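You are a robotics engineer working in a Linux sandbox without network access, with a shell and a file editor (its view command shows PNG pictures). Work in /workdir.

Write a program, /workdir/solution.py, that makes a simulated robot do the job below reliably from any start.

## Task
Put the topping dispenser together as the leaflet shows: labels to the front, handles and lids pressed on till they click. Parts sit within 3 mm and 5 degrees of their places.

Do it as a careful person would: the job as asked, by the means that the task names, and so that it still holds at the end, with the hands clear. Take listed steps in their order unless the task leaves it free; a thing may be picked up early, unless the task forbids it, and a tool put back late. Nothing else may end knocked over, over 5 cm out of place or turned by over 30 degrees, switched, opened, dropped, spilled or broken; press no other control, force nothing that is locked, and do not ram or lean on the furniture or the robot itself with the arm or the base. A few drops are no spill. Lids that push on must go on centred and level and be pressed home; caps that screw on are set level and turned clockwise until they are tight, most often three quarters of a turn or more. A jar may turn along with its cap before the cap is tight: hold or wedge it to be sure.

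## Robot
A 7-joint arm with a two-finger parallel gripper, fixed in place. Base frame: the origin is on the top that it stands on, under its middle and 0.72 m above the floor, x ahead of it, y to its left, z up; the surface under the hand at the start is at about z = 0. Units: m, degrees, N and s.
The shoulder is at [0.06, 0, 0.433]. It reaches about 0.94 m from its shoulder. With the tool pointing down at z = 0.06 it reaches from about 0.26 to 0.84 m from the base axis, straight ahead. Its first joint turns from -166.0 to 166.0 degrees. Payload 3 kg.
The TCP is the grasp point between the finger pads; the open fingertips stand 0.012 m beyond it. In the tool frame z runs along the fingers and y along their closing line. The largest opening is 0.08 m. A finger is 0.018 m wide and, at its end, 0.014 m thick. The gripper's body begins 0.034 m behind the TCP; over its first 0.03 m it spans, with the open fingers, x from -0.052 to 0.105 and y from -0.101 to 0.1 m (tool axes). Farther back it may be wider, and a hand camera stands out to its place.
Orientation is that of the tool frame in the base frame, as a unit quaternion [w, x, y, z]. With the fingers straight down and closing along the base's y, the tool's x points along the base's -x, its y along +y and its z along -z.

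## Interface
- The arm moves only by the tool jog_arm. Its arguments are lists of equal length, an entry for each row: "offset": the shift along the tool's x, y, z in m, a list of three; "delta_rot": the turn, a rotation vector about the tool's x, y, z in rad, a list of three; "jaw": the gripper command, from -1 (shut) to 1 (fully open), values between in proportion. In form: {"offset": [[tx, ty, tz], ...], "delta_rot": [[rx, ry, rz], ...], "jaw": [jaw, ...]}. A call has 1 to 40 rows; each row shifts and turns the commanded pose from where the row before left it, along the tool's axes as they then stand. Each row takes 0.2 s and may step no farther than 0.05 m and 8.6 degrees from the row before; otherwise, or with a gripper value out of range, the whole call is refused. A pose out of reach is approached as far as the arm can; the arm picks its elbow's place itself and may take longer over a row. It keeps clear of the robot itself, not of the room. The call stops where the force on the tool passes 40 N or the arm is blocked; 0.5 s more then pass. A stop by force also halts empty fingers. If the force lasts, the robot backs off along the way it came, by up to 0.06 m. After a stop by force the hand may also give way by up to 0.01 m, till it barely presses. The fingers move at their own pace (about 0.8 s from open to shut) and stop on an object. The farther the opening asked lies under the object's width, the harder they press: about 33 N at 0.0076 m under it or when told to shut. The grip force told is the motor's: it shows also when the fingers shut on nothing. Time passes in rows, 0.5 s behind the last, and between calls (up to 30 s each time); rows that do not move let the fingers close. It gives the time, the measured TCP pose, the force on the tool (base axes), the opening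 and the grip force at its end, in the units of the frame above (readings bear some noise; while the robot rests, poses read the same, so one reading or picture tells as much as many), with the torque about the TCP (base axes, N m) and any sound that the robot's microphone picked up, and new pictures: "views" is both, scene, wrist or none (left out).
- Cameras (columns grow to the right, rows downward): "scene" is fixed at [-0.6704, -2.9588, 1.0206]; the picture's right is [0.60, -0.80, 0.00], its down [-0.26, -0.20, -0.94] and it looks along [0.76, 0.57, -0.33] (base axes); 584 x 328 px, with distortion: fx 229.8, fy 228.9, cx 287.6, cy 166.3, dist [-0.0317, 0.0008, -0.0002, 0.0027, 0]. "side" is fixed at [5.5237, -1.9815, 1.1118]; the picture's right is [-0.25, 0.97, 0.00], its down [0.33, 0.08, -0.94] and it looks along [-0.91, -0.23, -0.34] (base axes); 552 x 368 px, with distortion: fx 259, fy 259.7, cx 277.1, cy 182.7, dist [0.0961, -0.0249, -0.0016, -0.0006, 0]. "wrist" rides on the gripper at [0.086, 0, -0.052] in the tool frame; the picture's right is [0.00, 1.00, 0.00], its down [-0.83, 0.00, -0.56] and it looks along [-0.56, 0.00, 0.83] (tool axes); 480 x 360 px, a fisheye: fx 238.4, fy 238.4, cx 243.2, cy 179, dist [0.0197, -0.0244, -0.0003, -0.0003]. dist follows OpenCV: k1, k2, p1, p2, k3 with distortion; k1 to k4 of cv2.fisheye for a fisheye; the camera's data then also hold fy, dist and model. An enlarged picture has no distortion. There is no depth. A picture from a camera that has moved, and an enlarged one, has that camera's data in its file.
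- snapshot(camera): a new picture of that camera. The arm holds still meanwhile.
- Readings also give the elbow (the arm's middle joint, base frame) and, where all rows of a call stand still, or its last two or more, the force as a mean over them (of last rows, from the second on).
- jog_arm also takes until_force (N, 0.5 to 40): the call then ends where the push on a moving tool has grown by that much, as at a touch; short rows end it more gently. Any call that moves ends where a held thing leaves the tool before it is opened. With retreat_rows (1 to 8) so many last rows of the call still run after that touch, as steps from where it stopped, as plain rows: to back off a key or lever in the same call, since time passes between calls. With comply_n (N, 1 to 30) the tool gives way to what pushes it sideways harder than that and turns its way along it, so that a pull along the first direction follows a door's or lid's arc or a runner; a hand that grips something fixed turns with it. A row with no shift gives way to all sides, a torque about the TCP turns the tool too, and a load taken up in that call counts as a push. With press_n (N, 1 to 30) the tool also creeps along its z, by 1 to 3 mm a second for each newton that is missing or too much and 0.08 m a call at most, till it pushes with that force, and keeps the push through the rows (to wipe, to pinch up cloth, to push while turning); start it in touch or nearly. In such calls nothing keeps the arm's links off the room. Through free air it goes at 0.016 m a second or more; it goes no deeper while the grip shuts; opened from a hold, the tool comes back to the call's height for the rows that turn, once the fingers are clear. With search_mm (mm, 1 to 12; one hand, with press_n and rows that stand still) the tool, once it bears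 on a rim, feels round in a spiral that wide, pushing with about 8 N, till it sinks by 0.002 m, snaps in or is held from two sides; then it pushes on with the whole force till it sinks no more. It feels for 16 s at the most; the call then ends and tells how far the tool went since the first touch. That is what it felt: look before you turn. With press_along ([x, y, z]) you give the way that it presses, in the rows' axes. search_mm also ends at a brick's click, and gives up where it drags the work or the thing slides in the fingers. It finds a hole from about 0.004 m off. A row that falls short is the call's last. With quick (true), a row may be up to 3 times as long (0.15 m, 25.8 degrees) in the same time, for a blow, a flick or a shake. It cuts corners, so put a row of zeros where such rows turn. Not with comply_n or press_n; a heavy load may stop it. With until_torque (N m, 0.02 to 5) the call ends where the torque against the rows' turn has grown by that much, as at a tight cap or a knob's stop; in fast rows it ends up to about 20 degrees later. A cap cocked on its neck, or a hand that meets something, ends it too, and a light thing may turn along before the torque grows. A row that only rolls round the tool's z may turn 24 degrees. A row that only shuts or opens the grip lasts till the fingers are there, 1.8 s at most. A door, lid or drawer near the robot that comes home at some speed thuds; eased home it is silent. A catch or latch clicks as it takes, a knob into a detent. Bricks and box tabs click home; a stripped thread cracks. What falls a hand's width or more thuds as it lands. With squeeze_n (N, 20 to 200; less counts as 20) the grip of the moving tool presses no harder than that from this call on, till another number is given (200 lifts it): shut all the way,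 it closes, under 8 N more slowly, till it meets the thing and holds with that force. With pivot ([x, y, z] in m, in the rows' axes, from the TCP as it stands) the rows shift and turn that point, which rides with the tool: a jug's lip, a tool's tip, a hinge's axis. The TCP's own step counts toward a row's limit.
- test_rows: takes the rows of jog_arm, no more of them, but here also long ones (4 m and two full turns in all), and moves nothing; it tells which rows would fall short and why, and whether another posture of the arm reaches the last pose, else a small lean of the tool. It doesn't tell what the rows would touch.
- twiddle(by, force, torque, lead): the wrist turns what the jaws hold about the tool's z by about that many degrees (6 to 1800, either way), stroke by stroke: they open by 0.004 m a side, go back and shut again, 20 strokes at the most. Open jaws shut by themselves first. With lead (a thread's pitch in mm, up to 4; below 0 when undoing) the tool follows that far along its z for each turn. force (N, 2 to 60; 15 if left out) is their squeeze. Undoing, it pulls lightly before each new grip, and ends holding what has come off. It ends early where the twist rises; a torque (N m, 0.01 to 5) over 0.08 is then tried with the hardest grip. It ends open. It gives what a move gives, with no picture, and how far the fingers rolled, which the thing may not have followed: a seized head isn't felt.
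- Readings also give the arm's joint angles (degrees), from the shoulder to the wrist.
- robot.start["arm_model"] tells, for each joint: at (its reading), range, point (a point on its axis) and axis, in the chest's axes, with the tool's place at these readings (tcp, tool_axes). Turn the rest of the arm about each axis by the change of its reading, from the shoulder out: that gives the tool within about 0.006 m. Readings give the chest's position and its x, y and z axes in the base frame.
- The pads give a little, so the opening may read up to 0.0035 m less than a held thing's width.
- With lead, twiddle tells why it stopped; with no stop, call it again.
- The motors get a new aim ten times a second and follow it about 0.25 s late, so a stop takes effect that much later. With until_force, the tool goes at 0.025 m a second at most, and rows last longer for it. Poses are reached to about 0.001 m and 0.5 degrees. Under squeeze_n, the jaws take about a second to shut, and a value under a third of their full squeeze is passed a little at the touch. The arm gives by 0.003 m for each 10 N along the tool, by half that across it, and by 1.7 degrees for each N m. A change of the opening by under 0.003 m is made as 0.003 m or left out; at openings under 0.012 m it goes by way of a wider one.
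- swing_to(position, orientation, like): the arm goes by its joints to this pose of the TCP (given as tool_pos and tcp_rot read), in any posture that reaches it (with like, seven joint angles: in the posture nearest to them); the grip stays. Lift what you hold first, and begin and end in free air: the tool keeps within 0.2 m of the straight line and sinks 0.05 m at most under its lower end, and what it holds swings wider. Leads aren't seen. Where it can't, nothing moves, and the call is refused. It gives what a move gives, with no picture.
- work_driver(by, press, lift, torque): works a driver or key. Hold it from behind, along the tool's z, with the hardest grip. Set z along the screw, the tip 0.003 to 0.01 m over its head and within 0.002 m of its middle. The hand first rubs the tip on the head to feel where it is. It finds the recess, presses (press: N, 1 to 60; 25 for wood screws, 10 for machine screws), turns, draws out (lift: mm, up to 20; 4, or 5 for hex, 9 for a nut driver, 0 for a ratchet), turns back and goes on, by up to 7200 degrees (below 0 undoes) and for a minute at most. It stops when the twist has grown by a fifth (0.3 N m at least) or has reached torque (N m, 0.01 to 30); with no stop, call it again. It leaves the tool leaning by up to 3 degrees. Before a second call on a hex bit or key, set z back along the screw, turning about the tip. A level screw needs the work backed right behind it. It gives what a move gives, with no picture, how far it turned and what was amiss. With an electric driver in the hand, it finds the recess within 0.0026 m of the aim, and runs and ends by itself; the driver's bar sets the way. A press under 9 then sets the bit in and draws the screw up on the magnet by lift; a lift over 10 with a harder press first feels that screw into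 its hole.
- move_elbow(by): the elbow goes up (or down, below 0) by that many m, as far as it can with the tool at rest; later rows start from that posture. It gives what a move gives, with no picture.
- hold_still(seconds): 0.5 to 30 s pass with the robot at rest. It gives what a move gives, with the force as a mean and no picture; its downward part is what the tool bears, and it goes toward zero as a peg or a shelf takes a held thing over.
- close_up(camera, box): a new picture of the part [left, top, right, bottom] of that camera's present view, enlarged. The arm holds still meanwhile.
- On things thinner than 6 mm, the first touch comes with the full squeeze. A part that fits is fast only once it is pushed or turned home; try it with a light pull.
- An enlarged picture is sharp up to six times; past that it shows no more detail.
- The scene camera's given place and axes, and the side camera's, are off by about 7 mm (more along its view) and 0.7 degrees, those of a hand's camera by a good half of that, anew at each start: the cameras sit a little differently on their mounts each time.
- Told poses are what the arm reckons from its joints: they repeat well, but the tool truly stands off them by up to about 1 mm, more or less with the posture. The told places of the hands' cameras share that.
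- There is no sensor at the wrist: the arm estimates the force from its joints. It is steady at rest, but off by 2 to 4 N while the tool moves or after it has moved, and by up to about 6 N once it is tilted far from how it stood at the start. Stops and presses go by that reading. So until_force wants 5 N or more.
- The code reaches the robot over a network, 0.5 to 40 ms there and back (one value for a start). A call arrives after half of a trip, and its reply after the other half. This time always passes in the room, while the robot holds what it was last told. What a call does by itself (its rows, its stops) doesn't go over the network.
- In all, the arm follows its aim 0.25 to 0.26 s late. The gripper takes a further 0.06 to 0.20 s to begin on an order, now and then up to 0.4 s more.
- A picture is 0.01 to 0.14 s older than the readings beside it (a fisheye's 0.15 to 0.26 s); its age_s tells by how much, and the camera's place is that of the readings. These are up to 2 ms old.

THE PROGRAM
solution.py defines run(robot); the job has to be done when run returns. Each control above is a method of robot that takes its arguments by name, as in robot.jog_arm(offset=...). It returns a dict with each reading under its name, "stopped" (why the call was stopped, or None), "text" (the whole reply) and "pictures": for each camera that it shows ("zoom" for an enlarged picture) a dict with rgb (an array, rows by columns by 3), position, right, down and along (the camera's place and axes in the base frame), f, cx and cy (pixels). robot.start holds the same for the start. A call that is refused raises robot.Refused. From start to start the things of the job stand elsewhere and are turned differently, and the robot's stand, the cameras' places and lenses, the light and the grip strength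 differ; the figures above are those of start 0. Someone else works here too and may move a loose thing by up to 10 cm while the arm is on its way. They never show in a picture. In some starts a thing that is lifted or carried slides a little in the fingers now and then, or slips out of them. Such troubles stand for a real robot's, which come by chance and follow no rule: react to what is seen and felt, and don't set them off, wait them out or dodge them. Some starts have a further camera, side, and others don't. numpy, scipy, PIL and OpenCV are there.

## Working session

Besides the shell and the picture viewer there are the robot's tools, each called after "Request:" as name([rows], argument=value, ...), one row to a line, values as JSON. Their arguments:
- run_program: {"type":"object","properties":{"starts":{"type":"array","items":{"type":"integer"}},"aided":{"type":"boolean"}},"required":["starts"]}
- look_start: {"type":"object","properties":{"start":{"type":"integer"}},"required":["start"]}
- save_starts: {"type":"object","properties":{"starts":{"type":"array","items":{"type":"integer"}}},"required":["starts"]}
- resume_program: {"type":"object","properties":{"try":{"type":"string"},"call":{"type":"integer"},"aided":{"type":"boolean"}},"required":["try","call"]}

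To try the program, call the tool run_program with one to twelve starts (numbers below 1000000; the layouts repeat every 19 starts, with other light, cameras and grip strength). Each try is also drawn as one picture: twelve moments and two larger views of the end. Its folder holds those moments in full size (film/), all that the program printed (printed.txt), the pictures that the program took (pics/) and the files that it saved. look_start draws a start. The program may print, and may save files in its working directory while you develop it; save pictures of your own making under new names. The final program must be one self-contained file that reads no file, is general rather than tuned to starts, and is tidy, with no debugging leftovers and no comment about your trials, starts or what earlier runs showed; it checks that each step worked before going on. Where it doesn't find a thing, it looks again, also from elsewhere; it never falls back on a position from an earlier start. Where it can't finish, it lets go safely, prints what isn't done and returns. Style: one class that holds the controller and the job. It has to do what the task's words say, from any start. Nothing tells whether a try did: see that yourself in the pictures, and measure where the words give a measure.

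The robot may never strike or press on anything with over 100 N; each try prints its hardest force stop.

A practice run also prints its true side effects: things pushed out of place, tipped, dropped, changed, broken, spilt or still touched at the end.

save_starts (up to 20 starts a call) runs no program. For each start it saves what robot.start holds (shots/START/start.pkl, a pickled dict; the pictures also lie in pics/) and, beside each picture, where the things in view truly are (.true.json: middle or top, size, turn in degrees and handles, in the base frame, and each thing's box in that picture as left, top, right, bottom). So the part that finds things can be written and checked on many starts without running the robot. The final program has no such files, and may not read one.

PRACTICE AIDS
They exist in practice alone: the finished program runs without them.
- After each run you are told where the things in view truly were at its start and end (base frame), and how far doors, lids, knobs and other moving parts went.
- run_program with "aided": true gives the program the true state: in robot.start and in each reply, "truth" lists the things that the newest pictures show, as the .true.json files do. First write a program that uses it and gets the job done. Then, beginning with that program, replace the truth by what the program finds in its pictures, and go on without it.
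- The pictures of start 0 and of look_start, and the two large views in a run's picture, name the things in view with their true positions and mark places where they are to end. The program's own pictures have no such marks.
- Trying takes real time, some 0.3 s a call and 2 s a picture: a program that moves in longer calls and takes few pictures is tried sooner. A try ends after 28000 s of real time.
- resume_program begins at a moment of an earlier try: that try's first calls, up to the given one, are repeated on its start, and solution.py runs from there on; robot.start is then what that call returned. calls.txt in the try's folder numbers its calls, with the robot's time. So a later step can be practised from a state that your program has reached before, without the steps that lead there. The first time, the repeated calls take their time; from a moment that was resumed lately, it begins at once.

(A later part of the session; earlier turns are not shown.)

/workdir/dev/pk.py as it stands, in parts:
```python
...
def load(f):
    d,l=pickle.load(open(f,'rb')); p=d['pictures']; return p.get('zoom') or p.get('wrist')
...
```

View /tmp/a.png

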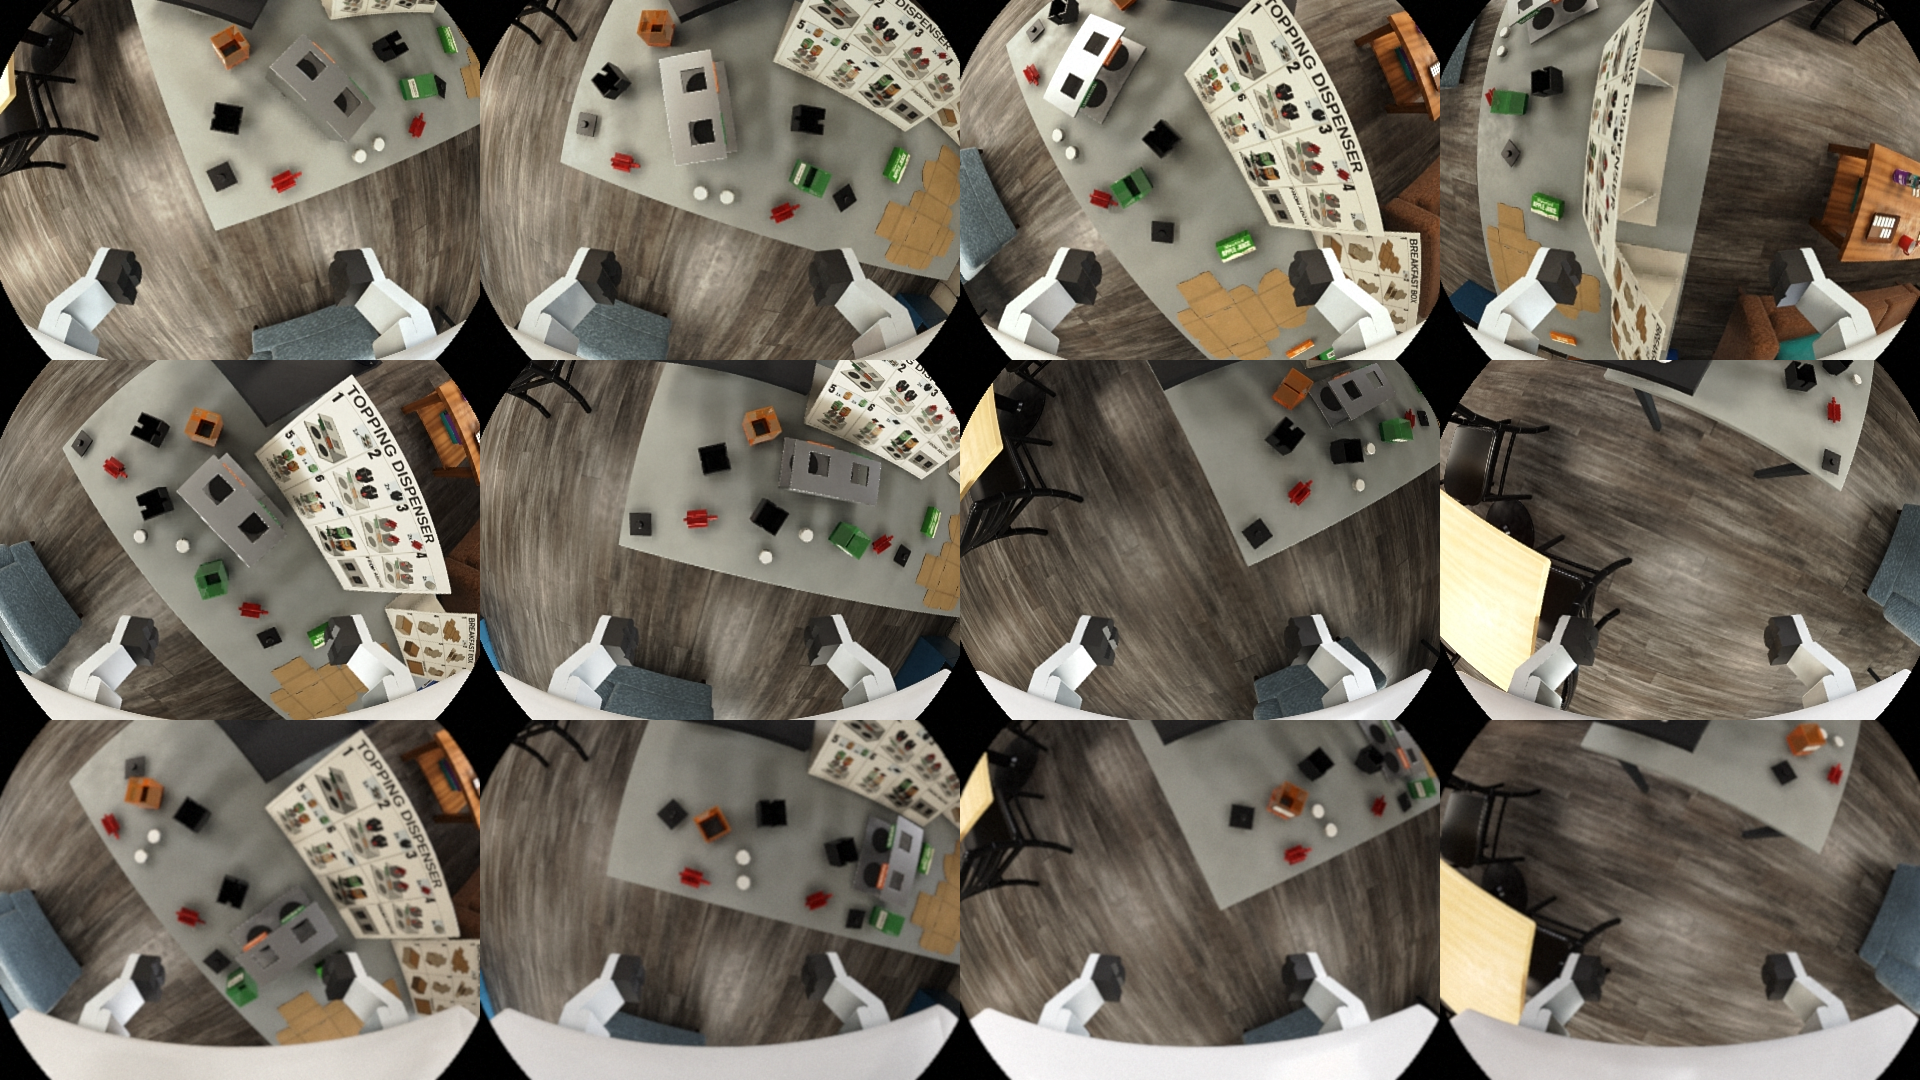

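```bash
cd /workdir && ls . src dev runs && cat src/a_head.py src/b_init.py src/c_geom.py
```

```text
.:
dev
pics
runs
shots
solution.py
src
start0

dev:
aid.py
base.py
collect.py
e1.py
e2.py
e3.py
e4.py
meas.py
meas2.py
pk.py
sheet.py
v1.py

runs:
002_start9
003_start9
004_start9
005_start9
006_start17
007_start17
008_start17
009_start17
010_start17
011_start17
012_start0
012_start9
013_start1
013_start11
013_start12
013_start13
013_start18
013_start2
013_start4
013_start5
013_start6
013_start8

src:
a_head.py
b_init.py
c_geom.py
"""Assembles the topping dispenser with one arm and its wrist camera."""
import itertools
from types import SimpleNamespace

import cv2
import numpy as np
from scipy import ndimage
from scipy.spatial import ConvexHull
from scipy.spatial.transform import Rotation

MM = 0.001


class DispenserJob:
    """Controller and job. Poses are 4x4 matrices in the base frame, in metres and degrees."""

    DOWN = np.diag([-1.0, 1.0, -1.0, 1.0])
    LENS = np.array([[0.0, -0.8270, -0.5622, 0.086],
                     [1.0, 0.0, 0.0, 0.0],
                     [0.0, -0.5622, 0.8270, -0.052],
                     [0.0, 0.0, 0.0, 1.0]])

    def __init__(self, robot):
        self.robot = robot
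        self.heard = ""
        self.jaw = 1.0
        self.note(robot.start)
        arm = robot.start["arm_model"]
        chest = np.array(robot.start["chest position"])
        self.joint_points = np.array(arm["point"]) + chest
        self.joint_axes = np.array(arm["axis"]) / np.linalg.norm(arm["axis"], axis=1, keepdims=True)
        self.joint_zero = np.radians(arm["at"])
        self.joint_range = np.radians(arm["range"])
        self.tool_zero = self.tool.copy()
        self.shoulder = self.joint_points[1]
        self.wide = self.read_picture(robot.start["pictures"]["wrist"])
        self.mount = np.eye(4)

    # ------------------------------------------------------------------ poses

    @staticmethod
    def shift(x=0.0, y=0.0, z=0.0):
        pose = np.eye(4)
        pose[:3, 3] = x, y, z
        return pose

    @staticmethod
    def turn(axis, degrees):
        pose = np.eye(4)
        pose[:3, :3] = Rotation.from_euler(axis, degrees, degrees=True).as_matrix()
        return pose

    @staticmethod
    def screw(step):
        """The pose given by a shift and a rotation vector."""
        pose = np.eye(4)
        pose[:3, :3] = Rotation.from_rotvec(step[3:]).as_matrix()
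        pose[:3, 3] = step[:3]
        return pose

    @staticmethod
    def between(a, b):
        """The shift and rotation vector that lead from a to b, in the axes of a."""
        step = np.linalg.solve(a, b)
        return np.r_[step[:3, 3], Rotation.from_matrix(step[:3, :3]).as_rotvec()]

    @classmethod
    def gap(cls, a, b):
        """Distance and angle between two poses."""
        step = cls.between(a, b)
        return np.linalg.norm(step[:3]), np.degrees(np.linalg.norm(step[3:]))

    @staticmethod
    def apply(pose, points):
        return points @ pose[:3, :3].T + pose[:3, 3]

    def tool_pose(self, place, yaw, tilt=0.0):
        """Fingers down, the camera looking toward yaw; a positive tilt lifts the camera's side."""
        return self.shift(*place) @ self.turn("z", yaw) @ self.DOWN @ self.turn("y", tilt)

    def to_polar(self, pose):
        """Radius, bearing and height about the first joint, the wrist's twist and its lean."""
        x, y = pose[:2, 3] - self.shoulder[:2]
        bearing = np.degrees(np.arctan2(y, x))
        upright = Rotation.from_matrix((pose @ self.DOWN)[:3, :3])
        quat = upright.as_quat()
        yaw = np.degrees(2 * np.arctan2(quat[2], quat[3]))
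        lean = (Rotation.from_euler("z", -yaw, degrees=True) * upright).as_rotvec(degrees=True)
        twist = (yaw - bearing + 135) % 360 - 135
        return np.array([np.hypot(x, y), bearing, pose[2, 3], twist, lean[0], lean[1]])

    def from_polar(self, polar):
        radius, bearing, height, twist, lean_x, lean_y = polar
        lean = self.screw(np.radians([0, 0, 0, lean_x, lean_y, 0]))
        return (self.shift(*self.shoulder[:2], height) @ self.turn("z", bearing)
                @ self.shift(radius) @ self.turn("z", twist) @ lean @ self.DOWN)

    # ------------------------------------------------------------- kinematics

    def forward(self, angles):
        """Tool poses, joint points and joint axes for rows of joint angles in radians."""
        frame = np.tile(np.eye(4), (len(angles), 1, 1))
        points, axes = [], []
        for point, axis, change in zip(self.joint_points, self.joint_axes,
                                       (angles - self.joint_zero).T):
            points.append(frame[:, :3, :3] @ point + frame[:, :3, 3])
            axes.append(frame[:, :3, :3] @ axis)
            joint = np.tile(np.eye(4), (len(angles), 1, 1))
            joint[:, :3, :3] = Rotation.from_rotvec(change[:, None] * axis).as_matrix()
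            joint[:, :3, 3] = point - joint[:, :3, :3] @ point
            frame = frame @ joint
        return frame @ self.tool_zero, np.stack(points, 1), np.stack(axes, 1)

    def postures(self, poses):
        """Elbow-up joint angles for the poses, their joint points, and the room left (degrees)."""
        poses = np.array(poses)
        polar = np.array([self.to_polar(pose) for pose in poses])
        angles = np.radians(np.tile([0.0, 15, 0, 125, 0, 40, 0], (len(poses), 1)))
        angles[:, 0] = np.radians(polar[:, 1])
        angles[:, 6] = -np.radians(polar[:, 3])
        low, high = self.joint_range.T
        for index in range(50):
            tool, points, axes = self.forward(angles)
            turn = poses[:, :3, :3] @ tool[:, :3, :3].transpose(0, 2, 1)
            error = np.c_[poses[:, :3, 3] - tool[:, :3, 3],
                          0.3 * Rotation.from_matrix(turn).as_rotvec()]
            jacobian = np.concatenate([np.cross(axes, tool[:, None, :3, 3] - points), 0.3 * axes], 2)
            inverse = jacobian @ np.linalg.inv(jacobian.transpose(0, 2, 1) @ jacobian + 4e-4 * np.eye(6))
            ease = -0.2 * angles * [0, 0, 1, 0, 0.5, 0, 0] * (index < 40)
            error -= np.einsum("nij,ni->nj", jacobian, ease)
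            step = np.einsum("nij,nj->ni", inverse, error) + ease
            angles = np.clip(angles + np.clip(step, -0.25, 0.25), low, high)
        room = np.degrees(np.minimum(angles - low, high - angles)) * [1, 1, 1, 2, 1, 1, 0.5]
        room = np.minimum(room.min(1), np.degrees(angles[:, 3]) - 35)
        reached = np.linalg.norm(error, axis=1) < MM
        return np.degrees(angles), points, np.where(reached, room, -1.0)

    # ----------------------------------------------------------------- motion

    def note(self, reply):
        """Takes in the readings of a reply."""
        w, x, y, z = reply["tcp_rot"]
        self.reading = reply
        self.tool = self.shift(*reply["tool_pos"])
        self.tool[:3, :3] = Rotation.from_quat([x, y, z, w]).as_matrix()
        self.force = np.array(reply.get("mean force", reply["wrist_force"]))
        self.heard += str(reply.get("heard", ""))

    def jog(self, path, rest=0, **options):
        """Runs through the poses and then rests for some rows. False if the arm was stopped."""
        path = [self.tool, *path]
        rows = [self.between(a, b) for a, b in zip(path, path[1:])] + [np.zeros(6)] * rest
        for first in range(0, len(rows), 40):
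            batch = np.array(rows[first:first + 40])
            self.note(self.robot.jog_arm(offset=batch[:, :3].tolist(), delta_rot=batch[:, 3:].tolist(),
                                         jaw=[self.jaw] * len(batch), **options))
            if self.reading["stopped"]:
                return False
        return True

    def line(self, start, goal, step=0.02):
        distance, angle = self.gap(start, goal)
        count = int(max(distance / step, angle / 6)) + 1
        whole = self.between(start, goal)
        return [start @ self.screw(whole * (index + 1) / count) for index in range(count)]

    def arc(self, start, goal):
        """A path round the base that starts and ends gently."""
        a, b = self.to_polar(start), self.to_polar(goal)
        span = np.abs(b - a)
        length = np.linalg.norm([span[0], np.radians(span[1]) * max(a[0], b[0]), span[2]])
        angle = np.linalg.norm([abs(b[1] + b[3] - a[1] - a[3]), span[4], span[5]])
        count = int(1.6 * max(length / 0.045, angle / 8, span[3] / 12)) + 1
        shares = 0.5 - 0.5 * np.cos(np.pi * np.arange(1, count + 1) / count)
        return [self.from_polar(a + (b - a) * share) for share in shares]

    def settle(self, goal, within=0.3 * MM):
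        """Steps to the goal until the readings agree with it."""
        for _ in range(4):
            distance, angle = self.gap(self.tool, goal)
            if distance < within and angle < 0.15 + within * 200:
                return True
            if not self.jog(self.line(self.tool, goal), rest=3):
                return False
        return self.gap(self.tool, goal)[0] < within + MM

    def set_jaw(self, opening):
        """Opens or shuts the fingers to an opening in metres."""
        self.jaw = float(np.clip(opening / 0.04 - 1, -1, 1))
        self.jog([], rest=4)

    # --------------------------------------------------------------- pictures

    def read_picture(self, picture):
        pose = self.shift(*picture["position"])
        axes = np.column_stack([picture["right"], picture["down"], picture["along"]])
        pose[:3, :3] = Rotation.from_matrix(axes).as_matrix()
        return SimpleNamespace(rgb=picture["rgb"], told=pose, f=picture["f"],
                               centre=np.array([picture["cx"], picture["cy"]]),
                               dist=picture["dist"] if picture.get("model") == "fisheye" else None,
                               tool=self.tool.copy(), opening=self.reading["grip_width"])

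    def snapshot(self):
        return self.read_picture(self.robot.snapshot(camera="wrist")["pictures"]["wrist"])

    def close_up(self, points):
        """An enlarged picture that holds the points."""
        wide = SimpleNamespace(**{**vars(self.wide), "told": self.tool @ self.LENS})
        pixels = self.project(wide, points)
        size = np.array(self.wide.rgb.shape[1::-1])
        low, high = np.clip(pixels.min(0), 0, size), np.clip(pixels.max(0), 0, size)
        half = np.clip((high - low) / 2, 38, 150)
        middle = np.clip((low + high) / 2, half, size - half)
        box = [int(value) for value in (*(middle - half), *(middle + half))]
        return self.read_picture(self.robot.close_up(camera="wrist", box=box)["pictures"]["zoom"])

    def project(self, view, points):
        camera = view.told @ self.mount
        local = (points - camera[:3, 3]) @ camera[:3, :3]
        if view.dist is None:
            return view.centre + view.f * local[..., :2] / np.maximum(local[..., 2:], 1e-3)
        radius = np.linalg.norm(local[..., :2], axis=-1, keepdims=True) + 1e-9
        angle = np.minimum(np.arctan2(radius, local[..., 2:]), 1.4)
        bent = angle * np.polyval([*view.dist[::-1], 1], angle ** 2)
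        return view.centre + view.f * bent * local[..., :2] / radius
```

```bash
cd /workdir && cat dev/collect.py dev/pk.py dev/sheet.py && ls shots/0 shots/0/pics && python3 -c "
import json
d=json.load(open('shots/0/pics/000_wrist.true.json'))
print(json.dumps(d)[:3000])"
```

```text
import pickle
def run(robot):
    j=DispenserJob(robot); out={'start':robot.start,'wide':[],'look':[],'stand':[]}
    truth={}
    def addtruth(ts):
        for t in ts: truth[(t['name'],tuple(t['centre']))]=t
    addtruth(robot.start['truth'])
    rs=robot.snapshot
    def go(T):
        ok=j.jog(j.arc(j.tool,T),rest=3); d=j.gap(j.tool,T)
        if not ok or d[0]>0.008: print('SHORT',d,j.reading['stopped'],j.reading['joint angles'],j.postures([T])[0].round(),j.to_polar(T).round(2))
    def cam(radius,bearing,height,tilt,twist=0):
        T=j.from_polar([radius,bearing,height,twist,0,0])@j.turn('y',tilt)
        return T@j.shift(*-j.LENS[:3,3])
    j.jog(j.line(j.tool,j.shift(z=0.42-j.tool[2,3])@j.tool))
    bs=[-65,-25,15,55]
    if j.to_polar(j.tool)[1]>0: bs=bs[::-1]
    j.jaw=1.0
    for b in bs:
        go(cam(0.36,b,0.56,22)); r=robot.snapshot(camera='wrist'); addtruth(r['truth']); out['wide'].append(j.read_picture(r['pictures']['wrist']))
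    rng=np.random.default_rng(0)
    ts=[t for t in truth.values() if any(n in t['name'] for n in('chute','wheel','hopper','dispenser','leaflet'))]
    for t in sorted(ts,key=lambda t:np.arctan2(t['centre'][1],t['centre'][0])):
        if t['name']=='leaflet' and t['centre'][1]>0.7: continue
        c=np.array(t['centre'])+np.r_[rng.normal(0,0.006,2),0]; r,b=j.to_polar(j.shift(*c)@j.DOWN)[:2]
        rc=np.clip(r-0.1,0.30,0.56); tilt=34.2-np.degrees(np.arctan2(r-rc,0.4-c[2]))
        if t['name']=='leaflet': b-=25; rc=0.4
        go(cam(rc,b,0.40,tilt)); h={'dispenser stand':0.13,'leaflet':0.25}.get(t['name'],0.065)
        out['look'].append((t,j.close_up(c+np.array([[h,0,0],[-h,0,0],[0,h,0],[0,-h,0]]))))
    st=[t for t in ts if 'stand' in t['name']][0]; c=np.array(st['centre']); b=j.to_polar(j.shift(*c)@j.DOWN)[1]
    for tw,tilt,z in [(-80,10,0.3),(0,25,0.3),(80,5,0.3),(170,10,0.3),(170,0,0.38),(20,0,0.3)]:
        T=j.tool_pose([0,0,0],b+tw,tilt); C=T@j.LENS; zc=z+C[2,3]
        p=c+[0,0,0.05]; p=p+C[:3,2]*(zc-p[2])/C[2,2]; T=j.shift(*(p-C[:3,3]))@T
        pol=j.to_polar(T); pol[0]=max(pol[0],0.3); T=j.from_polar(pol)
        go(T); h=0.13
        out['stand'].append(j.close_up(c+[0,0,0.04]+np.array([[h,0,0],[-h,0,0],[0,h,0],[0,-h,0]])))
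    out['truth']=list(truth.values()); pickle.dump(out,open('data.pkl','wb')); print(len(ts),list(j.reading))
import sys,pickle,numpy as np
from PIL import Image,ImageDraw
def load(f):
    d,l=pickle.load(open(f,'rb')); p=d['pictures']; return p.get('zoom') or p.get('wrist')
def sheet(files,out,cols,gamma=1.0,rot=True,scale=1):
    ims=[]
    for f in files:
        a=(255*(load(f)['rgb']/255.)**gamma).astype('uint8')
        im=Image.fromarray(a[::-1,::-1] if rot else a); im=im.resize((int(im.width*scale),int(im.height*scale)),Image.LANCZOS); ImageDraw.Draw(im).text((3,3),f.split('/')[-1][:-4],fill=(255,255,0)); ims.append(im)
    w=max(i.width for i in ims);h=max(i.height for i in ims)
    W=Image.new('RGB',(w*cols,h*((len(ims)+cols-1)//cols)))
    for k,i in enumerate(ims): W.paste(i,(w*(k%cols),h*(k//cols)))
    W.save(out)
if __name__=='__main__': sheet(sys.argv[4:],sys.argv[1],int(sys.argv[2]),float(sys.argv[3]))
import sys
from PIL import Image
def sheet(files,out,cols=2,scale=1):
    ims=[Image.open(f).convert('RGB') for f in files]
    w=max(i.width for i in ims)*scale;h=max(i.height for i in ims)*scale
    w=int(w);h=int(h)
    W=Image.new('RGB',(w*cols,h*((len(ims)+cols-1)//cols)))
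    for k,i in enumerate(ims): W.paste(i.resize((int(i.width*scale),int(i.height*scale)),Image.LANCZOS),(w*(k%cols),h*(k//cols)))
    W.save(out)
if __name__=='__main__': sheet(sys.argv[4:],sys.argv[1],int(sys.argv[2]),float(sys.argv[3]))
shots/0:
pics
start.pkl

shots/0/pics:
000_scene.json
000_scene.png
000_scene.true.json
000_side.json
000_side.png
000_side.true.json
000_wrist.json
000_wrist.png
000_wrist.true.json
{"time_s": 0.0, "things": [{"name": "dispenser stand", "centre": [0.334, -0.171, 0.053], "size": [0.21, 0.126, 0.105], "yaw": 163.0, "tilt": 0, "foot_top_z": [0.0, 0.105], "box": [132, -86, 290, 91]}, {"name": "chute", "centre": [0.182, -0.323, 0.042], "size": [0.056, 0.056, 0.084], "yaw": -76.0, "tilt": 0, "foot_top_z": [0.0, 0.084], "box": [69, -74, 146, -26]}, {"name": "paddle wheel", "centre": [0.359, -0.392, 0.018], "size": [0.04, 0.036, 0.078], "yaw": 141.0, "tilt": 90, "foot_top_z": [0.0, 0.036], "box": [61, 15, 112, 64]}, {"name": "green hopper", "centre": [0.567, -0.022, 0.048], "size": [0.056, 0.056, 0.095], "yaw": -47.0, "tilt": 0, "foot_top_z": [0.0, 0.095], "box": [283, 123, 342, 191]}, {"name": "chute", "centre": [0.449, 0.022, 0.042], "size": [0.056, 0.056, 0.084], "yaw": -31.0, "tilt": 0, "foot_top_z": [0.0, 0.084], "box": [316, 56, 384, 120]}, {"name": "paddle wheel", "centre": [0.632, -0.099, 0.018], "size": [0.04, 0.036, 0.078], "yaw": 178.0, "tilt": 90, "foot_top_z": [0.0, 0.036], "box": [241, 167, 282, 188]}, {"name": "orange hopper", "centre": [0.123, -0.181, 0.048], "size": [0.056, 0.056, 0.095], "yaw": -33.0, "tilt": 0, "foot_top_z": [0.0, 0.095]}, {"name": "dispenser handle", "centre": [0.503, -0.26, 0.01], "size": [0.032, 0.032, 0.02], "yaw": 46.0, "tilt": 0, "foot_top_z": [0.0, 0.02], "box": [155, 99, 178, 123]}, {"name": "hopper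 lid", "centre": [0.221, -0.448, 0.013], "size": [0.056, 0.056, 0.026], "yaw": 50.0, "tilt": 0, "foot_top_z": [0.0, 0.026], "box": [36, -48, 94, 15]}, {"name": "dispenser handle", "centre": [0.538, -0.209, 0.01], "size": [0.032, 0.032, 0.02], "yaw": -93.0, "tilt": 0, "foot_top_z": [0.0, 0.02], "box": [187, 118, 208, 140]}, {"name": "hopper lid", "centre": [0.677, 0.063, 0.013], "size": [0.056, 0.056, 0.026], "yaw": 9.0, "tilt": 0, "foot_top_z": [0.0, 0.026], "box": [323, 179, 350, 205]}]}
```

```bash
cd /workdir && cat > dev/ds.py <<'EOF'
import pickle,glob,numpy as np
def load():
    D={}
    for f in sorted(glob.glob('/workdir/runs/01[23]_start*/data.pkl')):
        s=int(f.split('start')[1].split('/')[0]); D[s]=pickle.load(open(f,'rb'))
    return dict(sorted(D.items()))
def sheet(ims,out,cols,size=None,labels=None):
    import cv2
    if size: ims=[cv2.resize(i,(int(i.shape[1]*size/max(i.shape[:2])),int(i.shape[0]*size/max(i.shape[:2]))),interpolation=cv2.INTER_AREA) for i in ims]
    w=max(i.shape[1] for i in ims);h=max(i.shape[0] for i in ims)
    W=np.zeros((h*((len(ims)+cols-1)//cols),w*cols,3),'uint8')
    for k,i in enumerate(ims):
        if i.ndim==2: i=np.dstack([i]*3)
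        i=np.ascontiguousarray(i)
        if labels: cv2.putText(i,str(labels[k]),(3,14),0,0.45,(255,255,0),1)
        W[h*(k//cols):h*(k//cols)+i.shape[0],w*(k%cols):w*(k%cols)+i.shape[1]]=i
    cv2.imwrite(out,W[:,:,::-1])
EOF
python3 -c "
import sys; sys.path.insert(0,'dev')
from ds import *
D=load()
d=D[1]
sheet([v.rgb[::-1,::-1] for v in d['wide']],'pics/a.png',2)
sheet([v.rgb[::-1,::-1] for t,v in d['look']],'pics/b.png',4,400)
for t in d['truth']: print(t)
"
```

```text
{'name': 'dispenser stand', 'centre': [0.273, -0.189, 0.053], 'size': [0.21, 0.126, 0.105], 'yaw': 138.0, 'tilt': 0, 'foot_top_z': [0.0, 0.105]}
{'name': 'chute', 'centre': [0.376, -0.079, 0.042], 'size': [0.056, 0.056, 0.084], 'yaw': -3.0, 'tilt': 0, 'foot_top_z': [0.0, 0.084]}
{'name': 'paddle wheel', 'centre': [0.305, -0.395, 0.018], 'size': [0.04, 0.036, 0.078], 'yaw': 88.0, 'tilt': 90, 'foot_top_z': [0.0, 0.036]}
{'name': 'green hopper', 'centre': [0.519, -0.067, 0.048], 'size': [0.056, 0.056, 0.095], 'yaw': 102.0, 'tilt': 0, 'foot_top_z': [0.0, 0.095]}
{'name': 'chute', 'centre': [0.444, -0.023, 0.042], 'size': [0.056, 0.056, 0.084], 'yaw': 133.0, 'tilt': 0, 'foot_top_z': [0.0, 0.084]}
{'name': 'paddle wheel', 'centre': [0.564, -0.146, 0.018], 'size': [0.04, 0.036, 0.078], 'yaw': 134.0, 'tilt': 90, 'foot_top_z': [0.0, 0.036]}
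{'name': 'orange hopper', 'centre': [0.084, -0.263, 0.048], 'size': [0.056, 0.056, 0.095], 'yaw': -92.0, 'tilt': 0, 'foot_top_z': [0.0, 0.095]}
{'name': 'dispenser handle', 'centre': [0.467, -0.161, 0.01], 'size': [0.032, 0.032, 0.02], 'yaw': 125.0, 'tilt': 0, 'foot_top_z': [0.0, 0.02]}
{'name': 'hopper lid', 'centre': [0.212, -0.337, 0.013], 'size': [0.056, 0.056, 0.026], 'yaw': 60.0, 'tilt': 0, 'foot_top_z': [0.0, 0.026]}
{'name': 'dispenser handle', 'centre': [0.468, -0.251, 0.01], 'size': [0.032, 0.032, 0.02], 'yaw': 44.0, 'tilt': 0, 'foot_top_z': [0.0, 0.02]}
{'name': 'hopper lid', 'centre': [0.647, 0.069, 0.013], 'size': [0.056, 0.056, 0.026], 'yaw': 37.0, 'tilt': 0, 'foot_top_z': [0.0, 0.026]}
{'name': 'leaflet', 'centre': [0.36, 0.241, 0.133], 'size': [0.42, 0.193, 0.265], 'yaw': 59.0, 'tilt': 0, 'foot_top_z': [0.0, 0.265]}
```

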